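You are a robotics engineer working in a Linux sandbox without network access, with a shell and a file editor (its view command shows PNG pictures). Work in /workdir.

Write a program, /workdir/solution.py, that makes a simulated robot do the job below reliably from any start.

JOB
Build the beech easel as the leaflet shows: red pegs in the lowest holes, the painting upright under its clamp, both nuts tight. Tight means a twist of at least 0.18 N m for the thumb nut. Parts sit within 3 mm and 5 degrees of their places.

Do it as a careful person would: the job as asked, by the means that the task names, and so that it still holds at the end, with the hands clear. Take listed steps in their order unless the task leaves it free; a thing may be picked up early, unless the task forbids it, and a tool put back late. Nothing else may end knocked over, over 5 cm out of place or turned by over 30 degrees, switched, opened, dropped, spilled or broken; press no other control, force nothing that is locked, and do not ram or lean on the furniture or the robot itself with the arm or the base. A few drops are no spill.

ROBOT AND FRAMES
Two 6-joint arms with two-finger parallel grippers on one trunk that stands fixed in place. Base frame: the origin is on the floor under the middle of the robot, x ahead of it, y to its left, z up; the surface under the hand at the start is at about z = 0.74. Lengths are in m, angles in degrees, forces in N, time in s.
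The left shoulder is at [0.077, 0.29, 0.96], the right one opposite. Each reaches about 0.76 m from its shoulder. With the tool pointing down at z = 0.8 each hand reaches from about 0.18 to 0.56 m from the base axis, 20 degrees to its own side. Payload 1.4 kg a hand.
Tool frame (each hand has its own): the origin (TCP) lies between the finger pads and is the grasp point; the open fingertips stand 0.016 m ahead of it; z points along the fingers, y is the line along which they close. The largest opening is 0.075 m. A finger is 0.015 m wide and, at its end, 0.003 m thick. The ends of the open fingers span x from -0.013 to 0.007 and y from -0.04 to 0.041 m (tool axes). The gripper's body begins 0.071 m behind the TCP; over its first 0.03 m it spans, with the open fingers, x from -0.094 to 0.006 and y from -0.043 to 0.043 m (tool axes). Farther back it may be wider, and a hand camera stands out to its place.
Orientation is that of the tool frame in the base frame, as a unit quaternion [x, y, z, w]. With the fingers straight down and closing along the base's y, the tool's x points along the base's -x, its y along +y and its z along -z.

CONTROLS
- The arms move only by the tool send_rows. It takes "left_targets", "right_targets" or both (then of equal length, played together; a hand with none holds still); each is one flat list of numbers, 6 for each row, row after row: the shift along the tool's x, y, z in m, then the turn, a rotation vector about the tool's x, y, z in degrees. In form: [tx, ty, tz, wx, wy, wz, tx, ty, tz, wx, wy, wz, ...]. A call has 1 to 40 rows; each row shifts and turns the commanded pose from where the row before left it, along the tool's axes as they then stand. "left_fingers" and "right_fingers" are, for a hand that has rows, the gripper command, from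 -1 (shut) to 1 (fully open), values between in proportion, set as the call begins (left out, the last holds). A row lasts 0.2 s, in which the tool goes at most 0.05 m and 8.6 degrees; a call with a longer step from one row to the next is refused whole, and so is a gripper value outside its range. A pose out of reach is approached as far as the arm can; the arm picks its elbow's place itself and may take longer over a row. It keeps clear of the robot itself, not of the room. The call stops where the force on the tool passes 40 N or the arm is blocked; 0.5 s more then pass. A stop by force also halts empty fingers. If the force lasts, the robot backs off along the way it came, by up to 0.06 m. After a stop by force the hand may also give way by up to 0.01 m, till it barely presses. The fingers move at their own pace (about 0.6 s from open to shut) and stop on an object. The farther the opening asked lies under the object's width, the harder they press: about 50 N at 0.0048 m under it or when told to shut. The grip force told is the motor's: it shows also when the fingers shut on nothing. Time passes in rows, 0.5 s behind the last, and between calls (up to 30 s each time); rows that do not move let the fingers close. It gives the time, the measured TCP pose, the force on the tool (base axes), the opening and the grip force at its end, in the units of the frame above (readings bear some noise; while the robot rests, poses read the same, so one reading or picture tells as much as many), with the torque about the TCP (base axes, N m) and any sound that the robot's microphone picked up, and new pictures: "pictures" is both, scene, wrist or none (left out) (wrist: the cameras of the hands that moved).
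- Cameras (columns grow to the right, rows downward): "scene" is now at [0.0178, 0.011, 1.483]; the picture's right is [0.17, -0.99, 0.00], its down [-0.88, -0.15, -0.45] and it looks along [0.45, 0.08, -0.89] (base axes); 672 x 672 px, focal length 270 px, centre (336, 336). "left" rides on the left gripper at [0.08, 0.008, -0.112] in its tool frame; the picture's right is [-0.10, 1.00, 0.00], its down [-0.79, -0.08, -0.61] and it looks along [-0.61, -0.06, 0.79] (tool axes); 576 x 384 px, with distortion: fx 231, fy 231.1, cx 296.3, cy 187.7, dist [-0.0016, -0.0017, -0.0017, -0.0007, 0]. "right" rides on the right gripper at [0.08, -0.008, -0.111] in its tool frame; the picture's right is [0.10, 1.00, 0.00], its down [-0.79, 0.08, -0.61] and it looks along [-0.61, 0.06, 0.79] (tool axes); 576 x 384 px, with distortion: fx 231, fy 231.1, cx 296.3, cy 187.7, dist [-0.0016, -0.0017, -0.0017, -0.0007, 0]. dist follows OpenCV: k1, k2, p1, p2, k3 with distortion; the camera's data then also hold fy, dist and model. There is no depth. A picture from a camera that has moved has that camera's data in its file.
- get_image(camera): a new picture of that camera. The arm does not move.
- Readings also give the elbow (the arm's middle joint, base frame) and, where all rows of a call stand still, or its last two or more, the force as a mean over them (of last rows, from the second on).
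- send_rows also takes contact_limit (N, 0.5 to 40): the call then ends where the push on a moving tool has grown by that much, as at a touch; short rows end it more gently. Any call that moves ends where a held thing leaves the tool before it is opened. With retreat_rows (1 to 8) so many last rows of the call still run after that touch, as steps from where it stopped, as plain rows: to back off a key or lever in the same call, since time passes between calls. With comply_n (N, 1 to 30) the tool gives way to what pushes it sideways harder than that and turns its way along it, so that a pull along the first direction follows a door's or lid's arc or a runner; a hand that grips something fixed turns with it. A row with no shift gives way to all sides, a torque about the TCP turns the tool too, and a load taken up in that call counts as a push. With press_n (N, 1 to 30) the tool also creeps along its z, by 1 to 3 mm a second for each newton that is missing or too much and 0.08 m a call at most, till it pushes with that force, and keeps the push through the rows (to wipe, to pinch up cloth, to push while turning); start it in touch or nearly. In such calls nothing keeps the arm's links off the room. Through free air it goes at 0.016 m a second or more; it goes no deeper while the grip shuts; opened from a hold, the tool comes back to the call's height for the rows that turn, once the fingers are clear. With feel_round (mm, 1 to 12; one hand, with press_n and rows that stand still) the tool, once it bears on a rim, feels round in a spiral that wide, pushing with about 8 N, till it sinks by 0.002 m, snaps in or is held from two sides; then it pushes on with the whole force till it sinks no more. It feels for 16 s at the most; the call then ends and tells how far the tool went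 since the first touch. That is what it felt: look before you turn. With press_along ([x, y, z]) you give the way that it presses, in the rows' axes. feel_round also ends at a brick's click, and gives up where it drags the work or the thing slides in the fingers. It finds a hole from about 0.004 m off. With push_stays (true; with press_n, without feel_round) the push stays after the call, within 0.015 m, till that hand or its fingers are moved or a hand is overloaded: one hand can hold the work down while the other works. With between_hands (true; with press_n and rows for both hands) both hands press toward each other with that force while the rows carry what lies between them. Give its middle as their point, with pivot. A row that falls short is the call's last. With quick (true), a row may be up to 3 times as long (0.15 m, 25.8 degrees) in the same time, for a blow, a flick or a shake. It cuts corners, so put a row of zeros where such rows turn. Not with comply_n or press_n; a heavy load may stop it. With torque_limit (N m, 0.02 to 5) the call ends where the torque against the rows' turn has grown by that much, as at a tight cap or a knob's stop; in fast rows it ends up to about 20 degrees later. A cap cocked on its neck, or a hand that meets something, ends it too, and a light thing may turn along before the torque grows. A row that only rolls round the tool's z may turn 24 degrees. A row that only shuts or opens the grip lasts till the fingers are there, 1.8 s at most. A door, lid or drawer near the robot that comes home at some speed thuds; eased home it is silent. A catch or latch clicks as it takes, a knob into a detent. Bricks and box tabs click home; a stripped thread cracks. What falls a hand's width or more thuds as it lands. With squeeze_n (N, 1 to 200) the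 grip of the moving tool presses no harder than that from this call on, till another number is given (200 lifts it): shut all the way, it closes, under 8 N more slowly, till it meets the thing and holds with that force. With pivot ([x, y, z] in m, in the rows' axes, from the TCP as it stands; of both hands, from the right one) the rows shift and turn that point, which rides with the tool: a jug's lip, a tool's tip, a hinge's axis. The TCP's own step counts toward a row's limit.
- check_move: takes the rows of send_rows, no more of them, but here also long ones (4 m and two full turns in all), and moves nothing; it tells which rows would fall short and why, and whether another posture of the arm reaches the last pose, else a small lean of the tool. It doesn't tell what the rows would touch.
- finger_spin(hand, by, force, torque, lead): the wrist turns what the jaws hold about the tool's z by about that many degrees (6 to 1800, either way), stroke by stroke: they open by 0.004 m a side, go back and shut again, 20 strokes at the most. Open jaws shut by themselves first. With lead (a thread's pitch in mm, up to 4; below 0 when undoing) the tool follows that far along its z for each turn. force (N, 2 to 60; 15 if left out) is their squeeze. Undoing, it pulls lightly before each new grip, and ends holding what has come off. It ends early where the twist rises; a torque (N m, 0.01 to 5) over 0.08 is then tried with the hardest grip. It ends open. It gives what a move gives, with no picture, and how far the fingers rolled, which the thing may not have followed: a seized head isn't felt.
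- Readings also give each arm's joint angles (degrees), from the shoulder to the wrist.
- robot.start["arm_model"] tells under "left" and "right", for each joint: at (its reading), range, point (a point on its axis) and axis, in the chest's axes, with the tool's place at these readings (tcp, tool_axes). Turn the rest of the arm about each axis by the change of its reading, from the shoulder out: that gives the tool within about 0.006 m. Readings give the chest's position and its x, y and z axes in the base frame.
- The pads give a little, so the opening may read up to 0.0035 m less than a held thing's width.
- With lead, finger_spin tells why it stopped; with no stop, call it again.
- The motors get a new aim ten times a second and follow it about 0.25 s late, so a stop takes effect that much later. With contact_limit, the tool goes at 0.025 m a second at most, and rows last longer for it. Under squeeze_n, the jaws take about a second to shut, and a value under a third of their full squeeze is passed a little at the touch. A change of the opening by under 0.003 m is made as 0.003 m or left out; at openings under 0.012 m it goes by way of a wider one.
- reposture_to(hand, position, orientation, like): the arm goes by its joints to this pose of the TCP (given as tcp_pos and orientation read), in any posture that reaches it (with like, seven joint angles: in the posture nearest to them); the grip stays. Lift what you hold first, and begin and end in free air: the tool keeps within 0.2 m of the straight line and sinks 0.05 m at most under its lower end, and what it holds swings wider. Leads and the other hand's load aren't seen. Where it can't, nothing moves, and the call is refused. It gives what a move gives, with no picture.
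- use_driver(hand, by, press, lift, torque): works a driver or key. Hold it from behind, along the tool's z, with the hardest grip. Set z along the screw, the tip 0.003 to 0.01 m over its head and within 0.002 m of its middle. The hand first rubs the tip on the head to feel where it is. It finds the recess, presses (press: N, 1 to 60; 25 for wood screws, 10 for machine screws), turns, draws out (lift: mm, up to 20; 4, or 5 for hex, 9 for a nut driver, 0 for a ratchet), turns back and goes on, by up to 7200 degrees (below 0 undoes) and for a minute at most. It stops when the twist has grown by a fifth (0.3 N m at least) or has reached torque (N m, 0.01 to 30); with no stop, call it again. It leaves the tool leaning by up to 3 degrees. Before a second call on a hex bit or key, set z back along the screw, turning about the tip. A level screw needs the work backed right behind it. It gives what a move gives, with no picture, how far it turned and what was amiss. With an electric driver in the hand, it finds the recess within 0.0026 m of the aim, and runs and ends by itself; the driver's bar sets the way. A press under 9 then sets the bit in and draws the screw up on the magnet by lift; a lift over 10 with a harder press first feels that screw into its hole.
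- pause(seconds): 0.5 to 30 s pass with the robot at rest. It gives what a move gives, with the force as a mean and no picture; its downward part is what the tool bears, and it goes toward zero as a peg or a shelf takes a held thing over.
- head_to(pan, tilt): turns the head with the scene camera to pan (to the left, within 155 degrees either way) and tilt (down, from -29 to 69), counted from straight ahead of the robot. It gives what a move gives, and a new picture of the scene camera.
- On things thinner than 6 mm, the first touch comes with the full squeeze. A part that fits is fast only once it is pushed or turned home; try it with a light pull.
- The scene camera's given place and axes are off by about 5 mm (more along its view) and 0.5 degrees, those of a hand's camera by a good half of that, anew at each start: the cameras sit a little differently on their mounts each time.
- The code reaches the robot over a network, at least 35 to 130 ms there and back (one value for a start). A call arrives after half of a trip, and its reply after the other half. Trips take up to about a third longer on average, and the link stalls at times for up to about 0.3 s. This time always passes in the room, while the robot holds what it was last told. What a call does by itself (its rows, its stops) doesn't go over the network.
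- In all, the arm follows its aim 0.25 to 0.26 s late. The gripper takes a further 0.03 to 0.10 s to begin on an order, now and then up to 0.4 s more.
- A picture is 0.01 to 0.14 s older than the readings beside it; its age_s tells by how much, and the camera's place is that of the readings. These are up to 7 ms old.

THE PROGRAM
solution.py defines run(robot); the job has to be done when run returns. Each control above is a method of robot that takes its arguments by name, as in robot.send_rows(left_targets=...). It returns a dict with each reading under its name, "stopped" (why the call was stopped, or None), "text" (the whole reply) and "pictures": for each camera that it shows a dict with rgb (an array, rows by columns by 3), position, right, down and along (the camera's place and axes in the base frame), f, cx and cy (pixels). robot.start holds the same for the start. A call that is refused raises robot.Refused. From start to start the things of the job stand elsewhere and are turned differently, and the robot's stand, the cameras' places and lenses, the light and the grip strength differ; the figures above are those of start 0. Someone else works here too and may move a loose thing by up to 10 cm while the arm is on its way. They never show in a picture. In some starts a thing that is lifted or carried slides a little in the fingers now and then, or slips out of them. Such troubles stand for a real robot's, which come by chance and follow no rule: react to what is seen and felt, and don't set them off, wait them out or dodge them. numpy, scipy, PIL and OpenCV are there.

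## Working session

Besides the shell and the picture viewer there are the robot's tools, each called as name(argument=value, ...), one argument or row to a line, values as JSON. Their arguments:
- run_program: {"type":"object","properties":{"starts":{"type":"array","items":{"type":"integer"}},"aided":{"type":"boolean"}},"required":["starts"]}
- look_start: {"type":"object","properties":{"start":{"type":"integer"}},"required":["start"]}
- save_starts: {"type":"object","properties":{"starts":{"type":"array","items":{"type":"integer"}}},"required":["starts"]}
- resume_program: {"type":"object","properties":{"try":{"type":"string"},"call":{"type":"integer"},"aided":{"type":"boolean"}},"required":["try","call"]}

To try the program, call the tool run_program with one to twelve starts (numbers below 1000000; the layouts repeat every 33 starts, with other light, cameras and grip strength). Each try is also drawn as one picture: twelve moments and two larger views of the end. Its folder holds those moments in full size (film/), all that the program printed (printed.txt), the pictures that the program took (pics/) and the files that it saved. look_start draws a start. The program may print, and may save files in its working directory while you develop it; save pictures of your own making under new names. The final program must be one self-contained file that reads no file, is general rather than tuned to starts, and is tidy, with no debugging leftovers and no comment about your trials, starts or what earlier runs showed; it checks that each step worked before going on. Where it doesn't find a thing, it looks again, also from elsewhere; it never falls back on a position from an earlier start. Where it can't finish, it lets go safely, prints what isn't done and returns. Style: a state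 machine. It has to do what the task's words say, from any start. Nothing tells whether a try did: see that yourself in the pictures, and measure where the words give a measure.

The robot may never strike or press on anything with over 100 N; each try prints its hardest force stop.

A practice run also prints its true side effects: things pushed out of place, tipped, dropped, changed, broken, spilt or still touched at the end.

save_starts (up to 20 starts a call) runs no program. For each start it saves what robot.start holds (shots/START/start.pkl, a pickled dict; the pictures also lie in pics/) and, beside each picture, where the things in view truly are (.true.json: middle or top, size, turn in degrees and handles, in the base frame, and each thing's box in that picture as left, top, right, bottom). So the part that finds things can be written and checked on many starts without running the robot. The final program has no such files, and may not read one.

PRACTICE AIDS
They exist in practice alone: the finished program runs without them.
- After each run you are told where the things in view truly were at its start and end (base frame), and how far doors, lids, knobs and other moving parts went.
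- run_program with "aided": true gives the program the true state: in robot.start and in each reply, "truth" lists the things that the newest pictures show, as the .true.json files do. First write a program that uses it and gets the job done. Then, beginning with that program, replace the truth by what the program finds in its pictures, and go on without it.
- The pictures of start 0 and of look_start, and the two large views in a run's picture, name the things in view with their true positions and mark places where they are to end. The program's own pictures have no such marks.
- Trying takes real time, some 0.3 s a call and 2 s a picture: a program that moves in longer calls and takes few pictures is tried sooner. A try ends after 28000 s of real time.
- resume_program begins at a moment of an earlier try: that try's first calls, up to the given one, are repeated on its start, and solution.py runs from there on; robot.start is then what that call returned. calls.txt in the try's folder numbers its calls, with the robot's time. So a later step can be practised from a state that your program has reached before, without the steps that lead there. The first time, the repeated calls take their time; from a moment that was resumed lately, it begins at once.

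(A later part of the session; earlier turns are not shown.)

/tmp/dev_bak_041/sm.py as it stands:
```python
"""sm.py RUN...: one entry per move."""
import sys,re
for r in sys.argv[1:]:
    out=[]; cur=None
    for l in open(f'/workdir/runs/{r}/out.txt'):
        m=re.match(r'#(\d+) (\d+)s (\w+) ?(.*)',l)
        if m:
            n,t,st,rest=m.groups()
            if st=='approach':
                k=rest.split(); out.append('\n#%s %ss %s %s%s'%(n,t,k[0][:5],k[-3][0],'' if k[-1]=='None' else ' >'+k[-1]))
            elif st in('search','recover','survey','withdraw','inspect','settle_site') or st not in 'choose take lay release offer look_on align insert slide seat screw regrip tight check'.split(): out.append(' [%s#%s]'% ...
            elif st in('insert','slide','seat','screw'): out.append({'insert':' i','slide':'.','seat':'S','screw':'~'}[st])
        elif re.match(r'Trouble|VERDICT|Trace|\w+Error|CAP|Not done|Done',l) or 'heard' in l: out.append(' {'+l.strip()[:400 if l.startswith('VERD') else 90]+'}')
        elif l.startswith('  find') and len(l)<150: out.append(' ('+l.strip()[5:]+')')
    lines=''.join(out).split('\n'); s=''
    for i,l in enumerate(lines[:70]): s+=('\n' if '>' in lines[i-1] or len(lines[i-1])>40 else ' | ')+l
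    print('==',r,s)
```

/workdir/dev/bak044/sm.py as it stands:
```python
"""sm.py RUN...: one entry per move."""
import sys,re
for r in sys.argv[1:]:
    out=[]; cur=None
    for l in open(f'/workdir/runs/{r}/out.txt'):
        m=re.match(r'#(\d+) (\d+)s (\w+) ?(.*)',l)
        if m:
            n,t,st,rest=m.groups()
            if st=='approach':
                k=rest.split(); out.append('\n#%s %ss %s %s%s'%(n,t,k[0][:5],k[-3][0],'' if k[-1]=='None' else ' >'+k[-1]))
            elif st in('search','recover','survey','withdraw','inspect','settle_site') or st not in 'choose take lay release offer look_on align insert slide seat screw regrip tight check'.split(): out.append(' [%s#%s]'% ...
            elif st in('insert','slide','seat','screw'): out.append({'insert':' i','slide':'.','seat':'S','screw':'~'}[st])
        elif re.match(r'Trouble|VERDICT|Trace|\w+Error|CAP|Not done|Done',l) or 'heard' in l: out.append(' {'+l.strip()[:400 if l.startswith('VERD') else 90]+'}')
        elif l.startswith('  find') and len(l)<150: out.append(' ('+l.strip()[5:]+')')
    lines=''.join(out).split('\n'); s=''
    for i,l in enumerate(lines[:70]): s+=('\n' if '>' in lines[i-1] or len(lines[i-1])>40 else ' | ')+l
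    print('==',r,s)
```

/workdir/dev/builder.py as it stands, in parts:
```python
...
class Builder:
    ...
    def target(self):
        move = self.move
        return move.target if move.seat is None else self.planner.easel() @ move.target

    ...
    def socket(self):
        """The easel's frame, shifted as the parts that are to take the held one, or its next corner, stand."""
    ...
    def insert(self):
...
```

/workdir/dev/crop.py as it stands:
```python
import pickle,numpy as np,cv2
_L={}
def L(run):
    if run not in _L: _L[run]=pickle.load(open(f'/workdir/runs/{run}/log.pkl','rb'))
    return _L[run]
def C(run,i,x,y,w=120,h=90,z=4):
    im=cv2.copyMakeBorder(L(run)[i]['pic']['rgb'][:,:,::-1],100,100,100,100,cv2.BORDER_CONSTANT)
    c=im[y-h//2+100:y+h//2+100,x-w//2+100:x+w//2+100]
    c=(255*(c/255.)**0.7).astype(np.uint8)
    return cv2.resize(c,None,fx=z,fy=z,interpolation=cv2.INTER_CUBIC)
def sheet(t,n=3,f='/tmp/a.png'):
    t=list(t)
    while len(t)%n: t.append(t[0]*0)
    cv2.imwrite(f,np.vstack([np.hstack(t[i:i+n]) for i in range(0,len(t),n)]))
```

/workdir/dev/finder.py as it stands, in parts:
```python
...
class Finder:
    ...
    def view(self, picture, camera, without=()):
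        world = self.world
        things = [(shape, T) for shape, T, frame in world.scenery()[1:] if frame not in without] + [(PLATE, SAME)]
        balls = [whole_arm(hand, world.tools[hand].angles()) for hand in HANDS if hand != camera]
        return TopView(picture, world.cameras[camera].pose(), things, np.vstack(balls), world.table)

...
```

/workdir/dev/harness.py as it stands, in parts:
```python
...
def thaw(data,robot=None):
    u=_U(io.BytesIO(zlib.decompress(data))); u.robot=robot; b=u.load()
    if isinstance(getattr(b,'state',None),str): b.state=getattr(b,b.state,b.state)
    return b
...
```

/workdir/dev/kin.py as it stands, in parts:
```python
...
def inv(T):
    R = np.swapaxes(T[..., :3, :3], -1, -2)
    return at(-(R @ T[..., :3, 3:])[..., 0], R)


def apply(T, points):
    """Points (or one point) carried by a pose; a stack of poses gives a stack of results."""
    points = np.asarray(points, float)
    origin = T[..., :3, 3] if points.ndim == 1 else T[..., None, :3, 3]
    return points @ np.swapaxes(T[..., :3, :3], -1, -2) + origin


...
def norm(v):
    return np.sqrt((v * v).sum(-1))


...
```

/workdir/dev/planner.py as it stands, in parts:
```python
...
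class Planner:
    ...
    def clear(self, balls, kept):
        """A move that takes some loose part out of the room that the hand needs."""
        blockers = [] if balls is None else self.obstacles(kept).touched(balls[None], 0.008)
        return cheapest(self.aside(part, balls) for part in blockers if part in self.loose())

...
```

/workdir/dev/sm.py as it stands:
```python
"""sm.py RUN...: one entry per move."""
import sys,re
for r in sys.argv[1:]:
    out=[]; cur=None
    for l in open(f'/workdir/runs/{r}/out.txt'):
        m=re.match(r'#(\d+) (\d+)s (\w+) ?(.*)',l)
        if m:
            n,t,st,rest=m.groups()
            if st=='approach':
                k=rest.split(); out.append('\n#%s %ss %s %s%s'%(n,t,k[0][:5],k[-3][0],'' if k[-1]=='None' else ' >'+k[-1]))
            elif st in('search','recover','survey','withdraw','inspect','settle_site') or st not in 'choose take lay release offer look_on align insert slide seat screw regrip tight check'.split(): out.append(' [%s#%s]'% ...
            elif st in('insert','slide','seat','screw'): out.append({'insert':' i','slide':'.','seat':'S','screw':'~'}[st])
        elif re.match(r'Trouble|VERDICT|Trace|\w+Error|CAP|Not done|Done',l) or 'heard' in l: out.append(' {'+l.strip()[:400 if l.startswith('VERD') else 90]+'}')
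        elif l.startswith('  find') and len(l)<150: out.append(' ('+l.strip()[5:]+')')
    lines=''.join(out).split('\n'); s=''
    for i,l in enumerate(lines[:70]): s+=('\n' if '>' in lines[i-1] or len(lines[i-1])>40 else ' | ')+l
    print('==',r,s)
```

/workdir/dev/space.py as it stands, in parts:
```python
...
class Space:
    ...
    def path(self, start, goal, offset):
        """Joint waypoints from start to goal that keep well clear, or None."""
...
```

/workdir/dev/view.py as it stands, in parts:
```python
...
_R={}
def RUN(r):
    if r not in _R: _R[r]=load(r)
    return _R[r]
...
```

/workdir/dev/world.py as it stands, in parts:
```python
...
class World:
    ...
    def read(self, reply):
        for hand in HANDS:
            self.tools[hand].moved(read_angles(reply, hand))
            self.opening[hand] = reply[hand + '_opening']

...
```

```bash
cd /workdir/dev; cat t_peg.py; grep -n "def pokes_of" -A22 grasps.py routes.py planner.py; grep -n "def pokes" -A48 planner.py
```

```text
from view import *
import view,re
from PIL import Image,ImageDraw
im=Image.new('RGB',(1300,190*len(sys.argv[1:])),'white'); D=ImageDraw.Draw(im)
for row,r in enumerate(sys.argv[1:]):
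    y0=190*row+170; D.text((2,y0-165),r,fill='black')
    for v in (0,3,6,9,12,15): D.line([(0,y0-9*v),(1300,y0-9*v)],fill=(220,220,220))
    marks=[(int(m[1]),int(m[2]),m[3],m[4]) for l in open(f'/workdir/runs/{r}/out.txt') for m in [re.match(r'#(\d+) (\d+)s (\w+) ?(\w*)',l)] if m]
    t0=[t for n,t,s,k in marks if k=='peg'][0]; X=lambda t:(t-t0)*0.7
    for n,t,s,k in marks:
        if s in('release','screw') and t>t0: D.line([(X(t),y0+3),(X(t),y0+(12 if s=='release' else 6))],fill='black'); 
        if s=='release' and t>t0: D.text((X(t),y0+8),k[:3],fill='black')
    tt=0
    for n,name,kw,rep in RUN(r)['log']:
        tt=rep.get('time_s',tt); truth=rep.get('truth')
        if not truth: continue
        S=[t for t in truth if t['name']=='easel upright' and t['centre'][2]>0.85]
        for t in truth:
            if t['name']=='ledge peg' and 0.78<t['centre'][2]<0.795 and len(S)==2:
                u=min(S,key=lambda u:norm(np.subtract(u['centre'],t['centre'])[:2])); d=norm(np.subtract(t['centre'],u['centre'])[:2])*1000-9
                c='red' if u['centre'][1]>np.mean([x['centre'][1] for x in S]) else 'blue'
                if d<18: D.ellipse([X(tt)-2,y0-9*d-2,X(tt)+2,y0-9*d+2],fill=c)
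    view._R.clear()
im.save('/tmp/a.png')
grasps.py:125:def pokes_of(seat, hand):
grasps.py-126-    """Ways (easel's frame) that bring the shut fingertips under the ledge to the head of a peg, and their costs."""
grasps.py-127-    peg, obstacles = KINDS['peg'], Obstacles()
grasps.py-128-    for kind in ORDER:
grasps.py-129-        for T in np.delete(kind.seats, [seat] * (kind is peg), 0):
grasps.py-130-            obstacles.add_part(kind, T)
grasps.py-131-    azimuth, pitch, roll = [a.ravel() for a in np.meshgrid(np.r_[-50:51:10.0], np.r_[10:41:5.0], np.r_[0:360:15.0])]
grasps.py-132-    tools = rz(90 + azimuth) @ ry(pitch - 90) @ DOWN @ rz(roll)
grasps.py-133-    tips = apply(tools, corners((FINGER_BACK[0], FINGER_FRONT, -FINGER_OUTSIDE[0], FINGER_OUTSIDE[0], FINGER_Z[0], FINGER_Z[0])))
grasps.py-134-    touch = (tips * np.exp(tips[..., 1:2])).sum(1) / np.exp(tips[..., 1:2]).sum(1)
grasps.py-135-    touch[:, 1] = tips[..., 1].max(1)
grasps.py-136-    home = at(apply(peg.seats[seat], (np.array([0, -16, -3]) - touch) * MM)) @ tools
grasps.py-137-    room = np.minimum(*[hand_room(hand, shift(y=y) @ home, np.zeros(len(home)), obstacles, 0.0, (0.0,))[0] for y in (-0.015, 0)])
grasps.py-138-    steep = np.degrees(np.arcsin(unit(apply(tools, (0.08, 0, -0.128)))[:, 2]))
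grasps.py-139-    cost = np.square(np.maximum(0.005 - room, 0) / 0.002) + np.square(np.maximum(steep - 40, 0) / 10) + np.square(azimuth / 60)
grasps.py-140-    return np.stack([shift(y=-0.025) @ home, home], 1)[room > 0.0015], cost[room > 0.0015]
grasps.py-141-
170:    def pokes(self, seat, hand, obstacles):
171-        """The tool's poses (easel's frame) in which an arm can push a peg home where the easel is, with their costs."""
172-        ways, cost = pokes_of(seat, hand)
173-        cost = cost + reach_cost(hand, self.easel() @ ways, self.offset(hand))
174-        some = np.argsort(cost)[:min(200, np.isfinite(cost).sum())]
175-        if not len(some):
176-            return ways[:1, 1], np.full(1, np.inf)
177-        room = self.room(hand, self.easel() @ ways[some, :1], np.zeros(len(some)), obstacles, np.zeros(1))[0]
178-        return ways[some, 1], cost[some] + room + body_cost(hand, self.easel() @ ways[some, 1])
179-
180-    # -------- where the easel is built
181-
182-    def choose_site(self):
183-        """Finds where the easel is best built: every seat within easy reach, few loose parts in the way."""
184-        x, y, yaw = [a.ravel() for a in np.meshgrid(np.arange(0.25, 0.56, 0.01), np.arange(-0.42, 0.43, 0.02),
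185-                                                    np.arange(0, 360, 10.0))]
186-        sites = shift(x, y, TABLE_Z) @ rz(yaw) @ shift(y=-POSTS_Y * MM)
187-        outline = apply(sites, np.vstack([corners(box.ravel()) for box in self.FOOTPRINT]))
188-        sites = sites[self.world.table_room(outline).min(1) > 0.018]
189-        fetch = {(kind, hand): self.fetch_cost(kind, hand) for kind in ORDER for hand in HANDS}
190-        cost = sum(np.minimum(*[risk(self.rough_fit(kind, seat, hand, sites)) + fetch[kind, hand] for hand in HANDS])
191-                   for kind in ORDER for seat in range(len(kind.seats)))
192-        cost += sum(np.minimum(*[risk(self.rough_poke(seat, hand, sites)) for hand in HANDS]) for seat in (0, 1))
193-        sites, cost = sites[np.argsort(cost)[:1500]], np.sort(cost)[:1500]
194-        area = Obstacles().add(SAME, self.FOOTPRINT)
195-        crowding = sum(0.4 * (area.clearance(carried(inv(sites) @ part.pose(), part_balls(part.kind, 0.03))) < self.ELBOW_ROOM)
196-                       for part in self.world.parts[1:])
197-        afar = np.maximum(*[norm(apply(sites, Y * POSTS_Y * MM)[:, :2] - SHOULDER[hand][:2]) for hand in HANDS])
198-        crowding += np.square(np.maximum(afar - 0.64, 0) / 0.08)
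199-        rated = []
200-        for k in np.argsort(cost + crowding):
201-            if all(np.dot(gap(sites[k], site), [30, 0.06]) > 1 for _, site in rated):
202-                self.site = sites[k]
203-                rated.append(((self.site_cost(fetch) + cost[k]) / 2 + crowding[k], self.site))
204-            if np.isfinite([total for total, _ in rated]).sum() > 7 or len(rated) > 60:
205-                break
206-        total, site = min(rated, key=lambda rating: rating[0], default=(np.inf, None))
207-        self.site = site if np.isfinite(total) else None
208-        return self.site is not None
209-
210-    def fetch_cost(self, kind, hand):
211-        """The cost of having the other hand pass on those parts of a kind that lie too far off."""
212-        far = [self.picks(part, hand, self.obstacles(self.loose()))[0].min() > 3 for part in self.loose(kind)]
213-        return np.mean(far) * (4.0 if kind is self.world.sill.kind else 0.5)
214-
215-    def rough_fit(self, kind, seat, hand, sites):
216-        fittings = fittings_of(kind.name, upward_axis(kind.rest), seat, hand)
217-        some = best_few(fittings.cost, 60, 5.0)
218-        ways, cost = fittings.poses[some], fittings.cost[some]
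```

```bash
cd /workdir/dev; cat > /tmp/t4.py <<'E'
import sys; sys.path.insert(0,'/workdir/dev')
from view import *
import view,re
def state(truth,E):
    S=[t for t in truth if t['name']=='easel upright' and t['centre'][2]>0.85]; o={}
    for t in truth:
        if t['name']=='ledge peg' and 0.775<t['centre'][2]<0.797 and S:
            u=min(S,key=lambda u:norm(np.subtract(u['centre'],t['centre'])[:2])); d=norm(np.subtract(t['centre'],u['centre'])[:2])*1000-9
            if d<25: o[int(apply(inv(E),u['centre'])[0]>0)]=(d,apply(inv(E),u['centre'])*1000,t['centre'][2])
    return o
for r in sys.argv[1:]:
    r='046_start'+r; R=RUN(r); log={n:(name,kw,rep) for n,name,kw,rep in R['log']}; print('==',r)
    marks=sorted(R['marks']); txt=open(f'/workdir/runs/{r}/out.txt').read()
    for (n,s),(n2,s2) in zip(marks,marks[1:]):
        if s!='poke': continue
        B=thaw(R['marks'][n,s]); E=B.socket(); m=B.move
        seq=[state(log[k][2]['truth'],E).get(m.seat) for k in range(n,n2+1) if k in log and log[k][2].get('truth')]
        seq=[x for x in seq if x]
        notes=[l.split('tip')[1] for l in txt.split('\n') if l.startswith('   poke #') and n<int(l.split('#')[1].split()[0])<=n2]
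        Rt=(m.target@m.grasp.poses)[:3,:3]
        if seq: print(n,m.hand[0],m.seat,'left',B.pokes_left.get(m.part),'out',' '.join('%.1f'%x[0] for x in seq),'| post moved',(seq[-1][1]-seq[0][1]).round(0)[:2],'|',notes[-1] if notes else '','| z',Rt[:,2].round(1),'x',Rt[:,0].round(1))
    view._R.clear()
E
python3 /tmp/t4.py 7 9 19 1 22 6 10 11| sed 's/  */ /g'
```

```text
== 046_start7
716 r 1 left 2 out 2.3 2.3 2.3 2.3 2.3 2.3 2.3 0.2 -0.5 0.2 | post moved [-0. 0.] | [-0.4 0.8 1.3] out -0.2 F [ 0. -1. 1.] | z [ 0. 0.9 -0.3] x [-1. 0. -0.]
728 r 0 left 2 out 0.9 0.9 0.9 0.2 0.2 0.2 0.2 | post moved [0. 1.] | [2.6 1.1 1.3] out -1.0 F [-0. -1. 1.] | z [ 0.2 0.9 -0.5] x [-1. 0.2 -0. ]
917 r 1 left 2 out 5.1 5.1 5.1 5.1 5.1 5.9 5.1 5.1 5.1 | post moved [1. 4.] | [ 0.2 -3.5 0.7] out -1.0 F [-1. -2. 0.] | z [ 0. 1. -0.3] x [-1. 0. -0.]
928 r 1 left 1 out 5.1 5.1 5.1 5.1 2.3 2.3 2.3 | post moved [0. 4.] | [ 0.2 -0.9 1.5] out 3.0 F [-1. -3. 1.] | z [ 0. 1. -0.3] x [-1. 0. -0.]
937 r 1 left 0 out 2.3 2.3 2.3 2.3 2.3 0.2 0.2 0.2 | post moved [0. 3.] | [-3.6 1.5 2.2] out -1.7 F [-0. -2. 0.] | z [ 0. 0.9 -0.3] x [-1. 0. -0.]
947 r 0 left 2 out 7.3 7.3 7.3 7.3 6.6 5.9 5.9 5.9 | post moved [-0. 6.] | [ 3.8 -3.8 1.6] out -0.4 F [-1. -2. 0.] | z [ 0.2 0.9 -0.5] x [-1. 0.2 -0. ]
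957 r 0 left 1 out 5.9 5.9 5.9 5.9 0.9 0.9 0.2 | post moved [1. 1.] | [-0.6 2.7 3.2] out -3.5 F [-0. -2. 1.] | z [ 0.2 0.9 -0.5] x [-1. 0.2 -0. ]
1225 r 1 left 2 out 9.6 9.6 9.6 9.0 9.9 9.9 9.9 9.9 8.5 8.5 | post moved [-2. 12.] | [-1.9 -7.8 0.5] out 0.1 F [-0. -2. -0.] | z [ 0.2 1. -0.3] x [-1. 0.2 -0. ]
1237 r 1 left 1 out 8.5 8.5 8.5 8.5 9.4 8.0 8.0 | post moved [-1. 10.] | [-1.4 -7.7 -0. ] out 0.3 F [ 1. -1. -1.] | z [ 0.2 1. -0.3] x [-1. 0.2 -0. ]
1246 r 1 left 0 out 8.0 8.0 8.0 8.0 7.6 7.2 7.2 7.2 | post moved [ 1. 13.] | [-11. -5. 0.7] out 4.9 F [ 1. -1. 1.] | z [ 0.2 0.9 -0.3] x [-0.9 0.3 0.2]
1256 r 0 left 2 out 12.5 12.5 12.5 12.5 12.5 11.6 11.1 11.6 11.6 11.6 | post moved [ 1. 14.] | [ 2.3 -9.4 -1. ] out -0.4 F [ 1. -2. 0.] | z [ 0.3 0.9 -0.3] x [-0.9 0.3 -0.2]
1268 r 0 left 1 out 11.6 11.6 11.6 11.6 11.6 10.7 10.7 11.2 10.4 10.4 | post moved [-0. 13.] | [ 0.1 -8.7 1.6] out -0.4 F [-0. -2. 2.] | z [ 0.3 0.9 -0.3] x [-0.9 0.2 -0.2]
1281 r 0 left 0 out 10.4 10.4 10.4 10.4 10.4 10.4 9.6 10.2 9.6 7.4 | post moved [-1. 9.] | [-3.5 -6. -3.5] out 4.6 F [-0. -1. -3.] | z [ 0. 0.9 -0.3] x [1. 0. 0.]
== 046_start9
732 r 1 left 2 out 1.0 1.0 1.0 1.0 1.0 1.0 1.0 | post moved [0. 1.] | [0.2 1.3 2.1] out -1.4 F [-2. -0. -1.] | z [ 0. 0.9 -0.3] x [-1. 0. -0.]
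741 r 0 left 2 out 1.6 1.6 1.6 1.6 0.2 0.2 0.2 | post moved [0. 1.] | [1.5 1.1 2.2] out 1.0 F [-0. -2. 0.] | z [ 0.2 0.9 -0.5] x [-1. 0.2 -0. ]
968 r 1 left 2 out -1.2 -1.2 -1.2 -1.2 -1.2 -1.2 -1.2 -1.2 | post moved [0. 0.] | [-4.7 1.5 -0. ] out -1.6 F [ 1. -1. -1.] | z [ 0. 1. -0.3] x [-1. 0. -0.]
978 r 0 left 2 out 5.9 5.9 5.9 5.9 5.9 5.9 5.9 | post moved [0. 4.] | [-0.5 -4. -1.8] out 2.2 F [ 0. -2. -0.] | z [ 0. 0.8 -0.6] x [-1. 0. -0.]
987 r 0 left 1 out 5.9 5.9 5.9 5.1 5.1 5.1 5.1 | post moved [0. 3.] | [-0.8 -3.9 -0.5] out 0.1 F [-1. -2. 0.] | z [ 0. 0.8 -0.6] x [-1. 0. -0.]
996 r 0 left 0 out 5.1 5.1 5.1 5.1 5.1 5.1 5.1 5.1 4.5 4.5 | post moved [-0. 6.] | [-1. -3.4 0.4] out -1.9 F [ 2. -1. -0.] | z [ 0. 0.8 -0.6] x [-1. 0. -0.]
1291 r 1 left 2 out 0.2 0.2 0.2 0.2 0.2 0.9 0.9 0.9 | post moved [-1. 1.] | [1. 0.9 0.8] out -0.5 F [ 1. -1. -1.] | z [ 0. 1. -0.3] x [-1. 0. -0.]
1301 r 0 left 2 out 15.8 16.5 15.1 16.5 16.5 16.5 15.8 16.6 16.6 16.6 | post moved [ 1. 18.] | [ 4. -15. 1.1] out -0.6 F [ 0. -1. 1.] | z [ 0. 0.9 -0.4] x [-1. -0.1 -0.2]
1313 r 0 left 1 out 16.6 16.6 16.6 16.6 16.6 16.6 16.6 16.8 16.8 16.8 | post moved [-1. 8.] | [-0.5 -4.9 2.8] out 0.4 F [-1. -3. -0.] | z [ 0. 0.8 -0.6] x [-1. 0. -0.]
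1327 l 0 left 0 out 16.8 16.8 16.6 16.6 17.2 16.5 16.5 17.6 17.6 18.5 | post moved [ 0. 25.] | [-0.1 -1.9 3.4] out -1.2 F [ 0. -2. -1.] | z [ 0.5 0.8 -0.4] x [-0.9 0.4 -0.2]
== 046_start19
702 r 0 left 2 out 1.0 1.0 1.0 1.0 0.2 0.2 0.2 | post moved [0. 1.] | [0.8 0.2 1.4] out -0.7 F [-1. -2. -1.] | z [ 0.2 0.9 -0.5] x [-1. 0.2 -0. ]
711 r 1 left 2 out 1.0 1.0 1.0 1.0 1.0 0.2 0.2 0.2 | post moved [0. 0.] | [0.7 0.6 2.1] out -0.3 F [ 0. -1. 1.] | z [ 0.2 1. -0.3] x [-1. 0.2 -0. ]
890 r 0 left 2 out 2.4 2.4 2.4 3.0 1.6 1.6 1.6 | post moved [1. 2.] | [-1.9 -0.8 -0.7] out 0.3 F [-0. -1. -0.] | z [ 0.2 0.9 -0.5] x [-1. 0.2 -0. ]
899 r 1 left 2 out 3.0 3.0 3.0 3.2 2.4 2.4 2.4 | post moved [-0. 4.] | [-0.3 -1.5 0.3] out -0.4 F [ 1. -2. 0.] | z [ 0.2 1. -0.3] x [-1. 0.2 -0. ]
908 r 1 left 1 out 2.4 2.4 2.4 2.4 0.4 1.0 1.0 | post moved [0. 1.] | [-1.3 0.4 1.6] out -0.2 F [-0. -2. 1.] | z [ 0.2 1. -0.3] x [-1. 0.2 -0. ]
1165 r 0 left 2 out 6.6 6.6 6.6 6.6 6.6 5.9 5.9 5.9 | post moved [0. 3.] | [-2.1 -5.2 -2.3] out 0.4 F [ 0. -2. 0.] | z [ 0.2 0.9 -0.5] x [-1. 0.2 -0. ]
1175 r 0 left 1 out 5.9 5.9 5.9 5.9 5.1 5.1 5.1 5.1 | post moved [-0. 5.] | [-2. -4.6 -0.6] out 0.3 F [-1. -2. -1.] | z [ 0.2 0.9 -0.5] x [-1. 0.2 -0. ]
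1185 r 0 left 0 out 5.1 5.1 5.1 3.7 3.7 3.7 3.0 | post moved [0. 7.] | [-0.9 -3.8 1.5] out 2.0 F [-1. -2. -0.] | z [ 0.2 0.9 -0.5] x [-1. 0.2 -0. ]
1194 r 1 left 2 out 5.1 5.1 5.1 5.1 5.1 5.9 4.5 4.5 4.5 | post moved [-0. 4.] | [-0.8 -4.8 0. ] out 0.1 F [-1. -2. -0.] | z [ 0. 0.9 -0.3] x [-1. 0. -0.]
1205 r 1 left 1 out 4.5 4.5 4.5 4.5 4.5 4.5 4.5 | post moved [0. 6.] | [-2.6 -3.6 0.9] out 0.1 F [-0. -2. -0.] | z [ 0. 0.9 -0.3] x [-1. 0. -0.]
1214 r 1 left 0 out 4.5 4.5 4.5 3.0 3.0 2.4 2.4 | post moved [-0. 5.] | [-4. -2.5 0.6] out -1.6 F [ 0. -2. -0.] | z [ 0. 0.9 -0.3] x [-1. 0. -0.]
== 046_start1
813 r 1 left 2 out 0.9 0.9 0.9 0.9 0.9 0.9 0.2 0.2 0.2 0.2 | post moved [-1. 3.] | [ 0.3 -1. 0.5] out -0.1 F [-0. -1. -1.] | z [ 0.2 1. -0.3] x [-1. 0.2 -0. ]
825 r 0 left 2 out 0.9 0.9 0.9 0.9 0.9 0.9 0.9 0.2 | post moved [-1. 3.] | [ 1.8 -0.8 2.8] out -0.9 F [ 0. -1. 0.] | z [ 0.2 0.9 -0.5] x [-1. 0.2 -0. ]
1015 r 1 left 2 out -1.2 -1.2 -1.2 -1.2 -1.2 -1.2 -0.5 -0.5 -0.5 | post moved [1. 4.] | [-0.2 -0.3 2.7] out -0.4 F [-1. -2. 1.] | z [ 0. 0.9 -0.3] x [-1. 0. -0.]
1026 r 0 left 2 out 3.0 3.0 3.0 3.0 3.0 3.0 3.0 0.9 0.9 0.9 | post moved [0. 1.] | [-4. -1.1 -0.1] out 0.0 F [ 0. -2. 2.] | z [ 0.2 0.9 -0.5] x [-1. 0.2 -0. ]
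1285 r 1 left 2 out 0.2 0.2 0.2 0.2 0.2 0.2 0.2 0.2 0.2 | post moved [0. 1.] | [-1.8 -1. -1.1] out -2.8 F [-1. -2. -0.] | z [ 0. 0.9 -0.3] x [-1. 0. -0.]
1296 r 0 left 2 out 4.5 4.5 4.5 4.5 5.1 3.7 3.7 | post moved [0. 6.] | [-1. -5.1 1.1] out 0.2 F [-1. -2. -0.] | z [ 0.2 0.9 -0.5] x [-1. 0.2 -0. ]
1305 r 0 left 1 out 3.7 3.7 3.7 3.7 3.7 3.7 3.7 3.7 3.0 3.0 | post moved [-0. 6.] | [ 1.4 -4.8 1.7] out 0.4 F [ 1. -1. 0.] | z [ 0.2 0.9 -0.5] x [-1. 0.2 -0. ]
1317 r 0 left 0 out 3.0 3.0 3.0 3.0 3.0 3.0 3.0 2.3 3.0 0.9 | post moved [-1. 1.] | [-2.7 -1.8 -4.1] out 0.1 F [-0. -1. -3.] | z [ 0.2 0.9 -0.5] x [-1. 0.2 -0. ]
== 046_start22
756 r 0 left 2 out 0.8 0.8 0.8 0.8 0.8 2.2 -0.1 -0.1 -0.1 | post moved [-0. 2.] | [-0.6 -0.5 0.9] out -0.0 F [-1. -1. -0.] | z [ 0.2 0.9 -0.5] x [-1. 0.2 -0. ]
767 r 1 left 2 out 0.8 0.8 0.8 0.8 0.8 -0.1 0.8 -0.1 | post moved [0. 0.] | [-2.4 -0.2 0.6] out -0.0 F [-1. -2. 0.] | z [ 0.2 0.9 -0.3] x [-1. 0.2 -0. ]
1134 r 0 left 2 out 4.9 4.9 4.9 4.9 5.8 1.8 1.8 1.8 | post moved [-0. 4.] | [-0.1 -2.6 0.1] out 0.4 F [-1. -1. -0.] | z [ 0.2 0.9 -0.5] x [-1. 0.2 -0. ]
1144 r 0 left 1 out 1.8 1.8 1.8 1.8 1.8 1.8 1.8 1.8 1.8 1.3 | post moved [-0. 2.] | [-2.2 -1.9 -0.9] out -0.3 F [ 1. -2. -2.] | z [ 0.2 0.9 -0.5] x [-1. 0.2 -0. ]
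1156 r 0 left 0 out 1.3 1.3 1.3 1.0 0.2 0.2 0.2 | post moved [1. 5.] | [ 0.3 -0.7 2.9] out -0.5 F [-0. -1. 0.] | z [ 0.2 0.9 -0.5] x [-1. 0.2 -0. ]
1165 r 1 left 2 out 0.4 0.4 0.4 0.4 0.4 0.4 0.4 0.4 0.4 0.4 | post moved [-0. 2.] | [-2.8 -0.3 0.8] out -0.3 F [-1. -1. -0.] | z [ 0.2 0.9 -0.3] x [-0.9 0.3 0.2]
1483 r 0 left 2 out 5.4 5.4 5.4 5.4 6.0 4.6 4.6 4.6 | post moved [-0. 6.] | [ 1.8 -5.1 0.7] out 0.0 F [ 0. -1. 1.] | z [ 0.2 0.9 -0.5] x [-1. 0.2 -0. ]
1493 r 0 left 1 out 4.6 4.6 4.6 4.6 4.5 3.8 3.8 | post moved [0. 6.] | [ 1.3 -4.6 1.5] out 0.2 F [ 0. -2. 0.] | z [ 0.2 0.9 -0.5] x [-1. 0.2 -0. ]
1502 r 0 left 0 out 3.8 3.8 3.8 3.8 3.0 2.3 3.0 | post moved [0. 6.] | [ 0.5 -3.5 3.5] out 0.3 F [ 1. -1. -1.] | z [ 0.2 0.9 -0.5] x [-1. 0.2 -0. ]
1511 r 1 left 2 out 0.2 0.2 0.2 0.2 0.2 0.2 0.2 | post moved [0. 1.] | [ 0.1 -0.5 0.7] out 0.8 F [ 1. -2. -0.] | z [ 0. 0.9 -0.3] x [-1. 0. -0.]
== 046_start6
692 r 1 left 2 out 1.0 1.0 1.0 1.0 0.2 0.2 0.2 | post moved [0. 0.] | [-1.3 1.9 1.7] out 0.1 F [-0. -1. 1.] | z [ 0.2 1. -0.3] x [-1. 0.2 -0. ]
701 r 0 left 2 out 0.2 0.2 0.2 0.2 1.0 1.6 0.2 0.2 | post moved [0. 1.] | [3. 3. 2.8] out -2.9 F [-0. -1. -1.] | z [ 0.2 0.9 -0.5] x [-1. 0.2 -0. ]
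922 r 1 left 2 out -0.5 -0.5 -0.5 -0.5 -0.5 0.2 0.9 | post moved [0. 1.] | [-0.9 2.2 1.3] out -0.5 F [-0. -1. -1.] | z [ 0.2 1. -0.3] x [-1. 0.2 -0. ]
931 r 0 left 2 out 0.2 0.2 0.2 0.2 0.2 0.2 0.2 0.2 | post moved [1. 1.] | [1. 2.3 1.4] out -1.8 F [ 0. -2. -1.] | z [ 0.2 0.9 -0.5] x [-1. 0.2 -0. ]
1224 r 1 left 2 out 0.9 0.9 0.9 0.9 0.9 0.9 0.9 0.2 0.2 0.2 | post moved [0. 0.] | [-2.2 1.9 2.2] out 0.0 F [-1. -1. 0.] | z [ 0.2 1. -0.3] x [-1. 0.2 -0. ]
1236 r 1 left 1 out 0.2 0.2 0.2 0.2 0.2 0.2 0.2 0.2 0.2 0.2 | post moved [0. 1.] | [-2.2 2.2 1.3] out 1.1 F [-1. -2. -0.] | z [ 0.2 1. -0.3] x [-1. 0.2 -0. ]
1248 r 0 left 2 out 0.2 0.2 0.2 0.2 0.2 0.2 0.2 0.9 | post moved [1. 1.] | [3.1 1.4 1.1] out -0.8 F [ 0. -1. -0.] | z [ 0.2 0.9 -0.5] x [-1. 0.2 -0. ]
== 046_start10
631 r 0 left 2 out 1.3 1.3 1.3 1.3 1.3 1.3 1.3 1.0 1.0 0.4 | post moved [-1. 1.] | [ 1. 0. -0.4] out -0.8 F [-1. -1. -1.] | z [ 0.2 0.9 -0.5] x [-1. 0.2 -0. ]
643 r 1 left 2 out 0.4 0.4 0.4 0.4 0.4 0.4 -0.1 -0.1 -0.1 | post moved [-1. 1.] | [-1. 0.2 1. ] out -0.4 F [-1. -1. 0.] | z [ 0.2 0.9 -0.3] x [-0.9 0.3 0.2]
785 r 0 left 2 out 1.8 1.8 1.8 1.8 2.7 0.4 0.4 0.4 | post moved [-0. 2.] | [3.8 0.3 2.6] out -0.9 F [ 0. -2. -0.] | z [ 0.2 0.9 -0.5] x [-1. 0.2 -0. ]
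795 r 1 left 2 out -0.1 -0.1 -0.1 -0.1 0.4 0.4 0.4 | post moved [0. 1.] | [-1.6 0.6 0.8] out -0.5 F [ 1. -1. -1.] | z [ 0.2 1. -0.3] x [-1. 0.2 -0. ]
1068 r 0 left 2 out 4.6 4.6 4.6 4.6 4.0 3.2 3.2 3.2 | post moved [0. 4.] | [ 2. -2.9 1.2] out 1.8 F [-1. -1. 0.] | z [ 0.2 0.9 -0.5] x [-1. 0.2 -0. ]
1078 r 0 left 1 out 3.2 3.2 3.2 3.2 2.4 2.4 2.4 2.4 | post moved [-0. 4.] | [-0.9 -2.5 -0.7] out 1.6 F [-0. -2. -1.] | z [ 0.2 0.9 -0.5] x [-1. 0.2 -0. ]
1088 r 0 left 0 out 2.4 2.4 2.4 2.4 2.4 2.4 1.0 1.6 0.2 | post moved [0. 5.] | [ 0.1 -0.7 3.5] out 0.0 F [-1. -1. -1.] | z [ 0.2 0.9 -0.5] x [-1. 0.2 -0. ]
1099 r 1 left 2 out 0.2 0.2 0.2 0.2 0.2 0.4 0.4 0.4 | post moved [-1. 1.] | [-2.1 -0. 0.1] out -1.0 F [-2. -2. 1.] | z [ 0. 0.9 -0.3] x [-1. 0. -0.]
== 046_start11
824 r 0 left 2 out 2.2 2.2 2.2 1.3 1.3 0.4 1.3 | post moved [-0. 1.] | [-0.6 0.3 2. ] out -1.1 F [-1. -1. -0.] | z [ 0.2 0.9 -0.5] x [-1. 0.2 -0. ]
833 r 1 left 2 out 0.4 0.4 0.4 0.4 0.4 0.4 0.4 -0.1 -0.1 -0.1 | post moved [-0. 1.] | [-2.8 0.9 -0.2] out -1.1 F [ 0. -2. -0.] | z [ 0.2 0.9 -0.3] x [-0.9 0.3 0.2]
1018 r 0 left 2 out 2.7 2.7 2.7 2.7 2.7 2.7 0.4 0.4 -0.4 | post moved [1. 3.] | [2.4 0.2 2.6] out -1.7 F [-0. -0. -0.] | z [ 0.2 0.9 -0.5] x [-1. 0.2 -0. ]
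1029 r 1 left 2 out -0.1 -0.1 -0.1 -0.1 0.4 -0.1 -0.1 | post moved [0. 1.] | [-2.3 0.8 -0.2] out -0.0 F [-0. -1. 0.] | z [ 0.2 0.9 -0.3] x [-0.9 0.3 0.2]
1251 r 0 left 2 out 3.2 3.2 3.2 4.0 4.0 3.2 3.2 | post moved [-0. 2.] | [-2.3 -2. -1.6] out -0.3 F [-0. -2. 0.] | z [ 0.3 0.9 -0.4] x [-0.9 0.2 -0.2]
1260 r 0 left 1 out 3.2 3.2 3.2 3.2 0.2 0.2 0.2 | post moved [0. 1.] | [-2.7 0.7 0.8] out -0.2 F [-1. -1. 1.] | z [ 0.3 0.9 -0.4] x [-0.9 0.2 -0.2]
1269 r 1 left 2 out 0.4 0.4 0.4 0.4 0.4 0.4 0.4 0.4 | post moved [-1. 1.] | [-1.4 0.5 -0.3] out -0.2 F [ 1. -2. 1.] | z [ 0.2 1. -0.3] x [-1. 0.2 -0. ]
```

```bash
cd /workdir/dev; cat t_hist.py | head -30; python3 t_hist.py pain,clam,ledg 046_start6 046_start9 | cut -c1-220; grep VERDICT ../runs/046_start{6,9,1,7,19,10,11,22}/out.txt | sed 's/.*ledg/ledg/'
```

```text
import sys; sys.path.insert(0,'/workdir/dev')
from view import *; from view import _R
def rel(T,ref):
    S=[t for t in T if t['name']=='easel sill']
    if not S: return {}
    yaw=S[0]['yaw']; yaw+=180*(math.cos(math.radians(yaw-ref))<0)
    E=at(np.array(S[0]['centre'])*[1,1,0]+UP*TABLE_Z)@rz(yaw); out={}
    for t in T:
        k=KINDS.get(NAME.get(t['name']))
        if k is None or k.name=='sill': continue
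        ds=[(apply(inv(E),t['centre'])-apply(s,k.shape.middle))*1000 for s in k.seats]; i=int(np.argmin(norm(np.array(ds))))
        if norm(ds[i])<30: out[k.name[:4]+str(i)]=(ds[i],t.get('tilt',0),t['yaw']-yaw)
    out['E']=(E[:3,3]*1000,0,yaw)
    return out
if __name__=='__main__':
  for r in sys.argv[2:]:
    R=RUN(r); marks=list(R['marks']); print('==',r); b=thaw(R['marks'][marks[-1]]); ref=heading(b.world.sill.pose()[:3,0]); print('site',b.planner.site[:2,3],heading(b.planner.site[:3,0]))
    state={}; L=[l for l in R['log'] if l[3].get('truth')]; i=0
    for n,name in marks:
        while i<len(L) and L[i][0]<=n: state.update(rel(L[i][3]['truth'],ref)); i+=1
        if name in ('choose','report') and any(k.startswith(sys.argv[1].split(',')[0]) for k in state):
            print(n,' '.join('%s:%s%s'%(k,','.join('%.0f'%x for x in v[0]),' t%d'%v[1] if 1<v[1]<40 else ' y%d'%v[2] if k=='E' else '') for k,v in sorted(state.items()) if k.startswith(tuple(sys.argv[1].split(',')))))
    del _R[r]
from view import _R
== 046_start6
site [ 0.453 -0.172] -40.00000000000002
610 ledg0:0,-0,-0 t2 pain0:-2,-1,-1 t2
624 ledg0:0,-0,-0 t2 pain0:-2,-1,-1 t2
660 clam0:-1,-4,1 t2 ledg0:1,-1,-0 t4 pain0:-1,-5,-3 t4
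686 clam0:-0,0,3 t3 ledg0:1,0,-0 t2 pain0:-0,-3,-2 t2
698 clam0:-0,0,4 t3 ledg0:1,0,-0 t2 pain0:-1,-2,-1 t2
708 clam0:-0,0,4 t3 ledg0:0,1,-0 t2 pain0:-2,-1,-1 t2
918 clam0:-1,-0,4 t3 ledg0:-0,0,-0 t2 pain0:-5,-4,-1 t2
928 clam0:-0,0,4 t3 ledg0:-0,0,-0 t2 pain0:-5,-4,-1 t2
938 clam0:-0,0,4 t3 ledg0:-0,0,-0 t2 pain0:-5,-4,-1 t2
1193 clam0:-0,0,4 t3 ledg0:0,1,-0 t3 pain0:-4,-3,-2 t3
1218 clam0:-0,0,4 t4 ledg0:0,1,-0 t3 pain0:-5,-4,-1 t3
1233 clam0:0,1,4 t3 ledg0:0,1,-0 t3 pain0:-4,-3,-1 t3
1245 clam0:-0,0,4 t3 ledg0:0,-0,-0 t3 pain0:-4,-5,-1 t3
1255 clam0:-0,0,4 t3 ledg0:-0,0,-0 t3 pain0:-4,-5,-1 t3
1257 clam0:-0,0,4 t3 ledg0:-0,0,-0 t3 pain0:-4,-5,-1 t3
== 046_start9
site [ 0.453 -0.172] -40.00000000000002
649 ledg0:1,0,-0 t3 pain0:0,-1,-1 t3
688 clam0:0,-0,1 t4 ledg0:1,0,-0 t2 pain0:0,-2,-3 t2
701 clam0:0,-0,1 t4 ledg0:1,0,-0 t2 pain0:0,-2,-3 t2
725 clam0:0,-0,-0 t3 ledg0:1,0,-0 t2 pain0:0,-1,-1 t2
738 clam0:-0,1,-0 t3 ledg0:-0,1,-0 t2 pain0:-1,-1,-1 t2
747 clam0:0,1,-0 t3 ledg0:0,1,-0 t2 pain0:-0,0,-1 t2
963 clam0:-0,-2,-0 ledg0:0,-1,-0 pain0:0,-2,-1
975 clam0:0,-1,-0 t2 ledg0:-0,-0,-0 pain0:0,-2,-1
984 clam0:1,0,-0 t3 ledg0:1,0,-0 pain0:1,-1,-1
993 clam0:1,-0,-0 t3 ledg0:1,0,-0 pain0:1,-1,-1
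1005 clam0:2,0,-0 t3 ledg0:2,0,-0 pain0:2,0,-1
1250 clam0:1,0,-2 t3 ledg0:1,0,-2 t2 pain0:-2,0,-3 t2
1263 clam0:1,0,-2 t3 ledg0:1,0,-2 t2 pain0:-2,0,-3 t2
1286 clam0:1,0,-2 t3 ledg0:1,0,-2 t2 pain0:-1,0,-3 t2
1298 clam0:1,0,-2 t3 ledg0:0,1,-2 t2 pain0:-2,1,-3 t2
1310 clam0:1,-0,-2 t3 ledg0:1,-0,-2 t2 pain0:-2,-0,-3 t2
1322 clam0:0,1,-2 t2 ledg0:0,1,-2 t2 pain0:-1,0,-2 t2
1336 clam0:1,1,-2 t2 ledg0:0,-0,-2 t2 pain0:-1,-0,-3 t2
1339 clam0:1,1,-2 t2 ledg0:0,-0,-2 t2 pain0:-1,-0,-3 t2
ledg 0,0,0 t3 | pain -4,-5,-1 t3 | clam 0,0,4 t3 | head 1,1,0 | nut 1,0,-1 | nut 0,1,-1
ledg 0,0,-2 t2 | pain -1,0,-3 t2 | clam 1,1,-2 t2 | head 1,0,0 | nut 0,1,-1 | nut 1,0,-1
ledg 0,0,0 | pain 1,-1,-1 | clam 0,0,0 t2 | head 1,1,0 | nut 1,0,-1 | nut 0,0,-1
ledg 1,0,-2 | pain 2,1,-2 | clam 1,0,-1 | head 1,-1,0 | nut 1,0,-1 | nut 2,0,-1
ledg -1,1,0 | pain -1,1,-1 | clam -1,1,0 t2 | head -1,1,0 | nut -1,1,-1 | nut 0,0,-1
ledg 0,1,0 | pain -1,0,-1 | clam 0,1,0 t2 | head 0,1,0 | nut 1,0,-1 | nut 0,1,-1
ledg 0,1,0 t2 | pain 1,0,-1 t2 | clam 0,1,0 t3 | head 0,1,0 | nut 0,0,-1 | nut 1,0,-1
ledg 0,0,0 t2 | pain -1,1,-1 t2 | clam 0,0,0 t2 | head 0,1,0 | nut 1,1,-1 | nut 0,1,-1
```

```bash
cd /workdir; python3 dev/sm.py 046_start6 | tail -14 | cut -c1-250;  python3 dev/sm.py 046_start9 | tail -12 | cut -c1-250; cat dev/routes.py | sed -n 1,121p
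```

```text
#129 379s foot r >1 i i i i [withdraw#195] i i i.S
#239 577s dippe r >0 i [withdraw#261] i i i.S [drag#313]
#320 730s uprig r | #331 761s uprig r >0 i.S
#361 849s uprig l | #376 904s uprig r >1 i.S
#408 998s peg r (right nut:LOST) (right nut:LOST) [search#411] (scene nut:0.98@[ 0.32 -0.03] up[0 0 1])
#414 1030s peg r | #427 1078s peg r >1 i.S
#457 1175s peg l | #468 1202s peg l >0 i.S
#507 1305s ledge r >0 i i.........S
#569 1443s paint l | #581 1479s paint r >0 i.S
#612 1567s clamp r | #624 1600s clamp r >0 i i...S
#662 1695s head r >0 i.S [tend#686] [poke#692] [tend#698] [poke#701]
#708 1831s nut r >0 i~~~~~~~~~~~~~~~~~~~ [tend#918] [poke#922] [tend#928] [poke#931]
#938 2336s nut r >1 i [withdraw#959] i [withdraw#974] i [withdraw#986] i [withdraw#997] i~~~~~~~~~~~~~~~~~~~~~
#1194 2924s cup r >0 i.S [tend#1218] [poke#1224] [tend#1233] [poke#1236] [tend#1245] [poke#1248] [finish#1255] [report#1257] {Done: the easel is built.} {VERDICT foot 0,0,0 | foot 1,0,0 | dipp 1,1,0 t3 | cup 1,0,0 t3 | upri 1,0,-1 | upri 0,1,-1 | peg
#264 606s uprig l | #278 651s uprig r >0 i [withdraw#305] i.S
#329 782s uprig l | #341 819s uprig r >1 i.S
#375 918s peg l | #388 962s peg r >1 i.S
#427 1076s peg r | #441 1119s peg r >0 i.S
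#478 1223s ledge r >0 i i.........S
#527 1338s paint l | #539 1375s paint r >0 i.S [retake#570] [withdraw#579] i.S [retake#595] [withdraw#602] i.S [retake#625] [withdraw#631] i.S
#651 1619s clamp r >0 i i...S
#689 1725s head l | #702 1761s head r >0 i.S [tend#725] [poke#732] [tend#738] [poke#741]
#747 1911s nut r >0 i [withdraw#768] i [withdraw#780] i [withdraw#791] i [withdraw#801] i~~~~~~~~~~~~~~~~ [tend#963] [poke#968] [tend#975] [poke#978] [tend#984] [poke#987] [tend#993] [poke#996]
#1005 2554s nut r >1 i~~~~~~~~~~~~~~~~~~~~~~~~~~
#1251 3134s cup r >0 {Trouble: the right arm stopped: stopped in row 5 (right hand): the held thing left the too} [recover#1259] [search#1261] (scene cup:0.81@[ 0.34 -0.48] up[0 0 1])
#1263 3165s cup r >0 i.S [tend#1286] [poke#1291] [tend#1298] [poke#1301] [tend#1310] [poke#1313] [tend#1322] [poke#1327] [finish#1336] [report#1339] {Not done: painting (does not sit right), peg (may not be pushed home).} {VERDICT foot 1,0,0 | foot 1


# ---------------------------------------------------------------- ways into the seats
# A tight joint is entered tilted: one corner is dipped in beside its place, slid to the wall, sunk and righted.
# Offsets from the seat are in mm and tilts are rotation vectors, both in the easel's axes.

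X, Y, NIL = np.array([1.0, 0, 0]), np.array([0, 1.0, 0]), np.zeros(3)


@dataclass
class Step:
    """Where a corner is to go. Along `wall` it meets a wall on the way, which may yield with the whole easel.

    A fine step is checked by a look and set again; a dip is made by the shoulder alone, so that it stays in line.
    With `press` (N) the part bears on a rim and is wiped along it to the wall.
    """
    offset: np.ndarray
    tilt: np.ndarray = (0, 0, 0)
    wall: np.ndarray = (0, 0, 0)
    tries: int = 2
    press: float = 0.0
    fine: bool = False
    dip: bool = False


@dataclass
class Stage:
    """Steps of a corner, the first touching nothing, that are to take the part's mouths, or it alone, below a height."""
    corner: np.ndarray
    steps: list
    below: float
    alone: bool = False


def hook(rim, width, toward, tilt, offset=NIL, lean=NIL, press=2.5, pull=2.5):
    """The steps that set the high edge of a tilted joint on the rim and wipe it on till it drops in at the wall."""
    dip, roll = width * abs(math.sin(math.radians(tilt))), np.cross(UP, toward * tilt)
    return [Step(offset - 4.5 * toward + UP * (rim + dip + 2), lean + roll),
            Step(offset + pull * toward + UP * (rim - 0.5), lean + roll, toward, press=press),
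            Step(offset + toward + UP * (rim - 6), lean + 0.5 * roll, toward, tries=1)]


def foot_route(side):
    across = hook(28, 24, side * X, 8, 6 * Y, -9 * X) + [Step((0, 5.5, 20), -8 * X, tries=1)]
    along = hook(13.9, 29, -Y, -8)
    return [Stage(np.array([-12 * side, 38.7, 0]), across, 23.5), Stage(np.array([0, 38.7, 0]), along, 10.5)]


def rail_route(side):
    near = hook(24.5, 25, side * X, -7, -10 * Y)[:2] + [Step((side, -10, 19), -6.5 * side * Y, side * X, tries=1)]
    far = [Step((-4.5 * side, -9, 30.5), -6 * side * Y), Step((-4.5 * side, -9, 26), -5 * side * Y, tries=1),
           Step((3 * side, -9, 24), -5 * side * Y, side * X, press=1.5),
           Step((side, -9, 18), -side * Y, side * X, tries=1), Step((0, -8, 13), 1.5 * side * Y, tries=1)]
    back = hook(12.2, 16, Y, 10, pull=4) + [Step((0, 0.5, 3), tries=1)]
    return [Stage(np.array([-43.4 * side, 0, 0]), near, 22.5, alone=True),
            Stage(np.array([68.6 * side, 0, 0]), far, 21.5, alone=True), Stage(np.array([0, -8, 12.3]), back, 8)]


def upright_route(x, y):
    tilt = np.cross(12 * x * X + 9 * y * Y, -UP)
    steps = [Step((-2.7 * x, -3 * y, 24), tilt), Step((-2.7 * x, -3 * y, 19.7), tilt, tries=3),
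             Step((3 * x, -1.5 * y, 19.7), tilt, x * X), Step((1.2 * x, 4.5 * y, 19.5), tilt, y * Y),
             Step((3 * x, 2.5 * y, 16), 0.6 * tilt, x * X + y * Y), Step((1.5 * x, 1.5 * y, 11), 0.15 * tilt, tries=1)]
    return [Stage(np.array([6 * x, 9 * y, -21]), steps, 16.5)]


def peg_route(toward, aside=NIL):
    """The peg keeps advancing, so that it stays in touch while the easel gives way and centres itself on it."""
    tilt = np.cross(24 * toward, Y)
    steps = [Step(aside - 3.3 * toward - 24 * Y, tilt, tries=4, fine=True), Step(aside - 3.3 * toward - 19 * Y, tilt),
             Step(aside - toward - 17.3 * Y, tilt, tries=1), Step(aside + 1.2 * toward - 16.3 * Y, tilt, tries=1),
             Step(1.2 * toward - 14.5 * Y, 0.55 * tilt, tries=1), Step(0.5 * toward - 11.5 * Y, 0.1 * tilt, tries=1)]
    return [Stage(22 * Y + 3.7 * toward, steps, 17)]


def nut_route(aside):
    return [Stage(NIL, [Step(aside + 12.2 * UP, tries=4, fine=True), Step(aside + 4 * UP, dip=True)], 7.6)]


def straight_route(kind):
    way, rim = kind.way_in, kind.entry / MM
    ledges = [(rim, 14), (rim - 21.8, 9)] if kind.name in ('ledge', 'clamp') else [(rim, min(rim, 8))]
    return [Stage(kind.mouth / MM, [Step(-way * (top + 2.5), tries=4, fine=kind.name == 'painting'),
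                                    Step(-way * (top - depth), tries=1)], top - 0.55 * depth) for top, depth in ledges]


HOME = {'painting': Step((0, 3.8, 0), 2 * X), 'clamp': Step((0, -1.5, 0))}


@functools.cache
def routes_of(name, seat):
    """The routes into a seat, each a list of stages."""
    signs = list(itertools.product((1, -1), repeat=2))
    if name == 'foot':
        return [foot_route(side) for side in (1, -1)]
    if name == 'dipper rail':
        return [rail_route(side) for side in (1, -1)]
    if name == 'upright':
        return [upright_route(*sign) for sign in signs]
    if name == 'peg':
        return [peg_route(UP, aside * X) for aside in (0, 1, -1)] + [peg_route(X), peg_route(-X)]
    if name == 'nut':
        return [nut_route(aside) for aside in (NIL, NIL, *apply(rz(np.array([0, 120, 240, 60, 180, 300])), 1.2 * X))]
    return [straight_route(KINDS[name])]


def displacement(seat, corner, step):
    """The motion, in the easel's frame, from a seat to a step of a route."""
    tilt = about(apply(seat, corner * MM), twisted(np.r_[NIL, np.radians(step.tilt)]))
    return at(np.array(step.offset) * MM) @ tilt


@functools.cache
def tilts_of(name, seat):
    """For each route into a seat, the motions to those of its steps that differ in tilt; for a nut, a long stroke."""
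    T = KINDS[name].seats[seat]
    if name == 'nut':
        return [about(T[:3, 3], rz(np.arange(-90, -161, -35)))]
    return [np.array(list({tuple(np.round(np.divide(step.tilt, 8))): displacement(T, stage.corner, step)
                           for stage in route[::-1] for step in stage.steps[::-1]}.values())[::-1])
            for route in routes_of(name, seat)]
```

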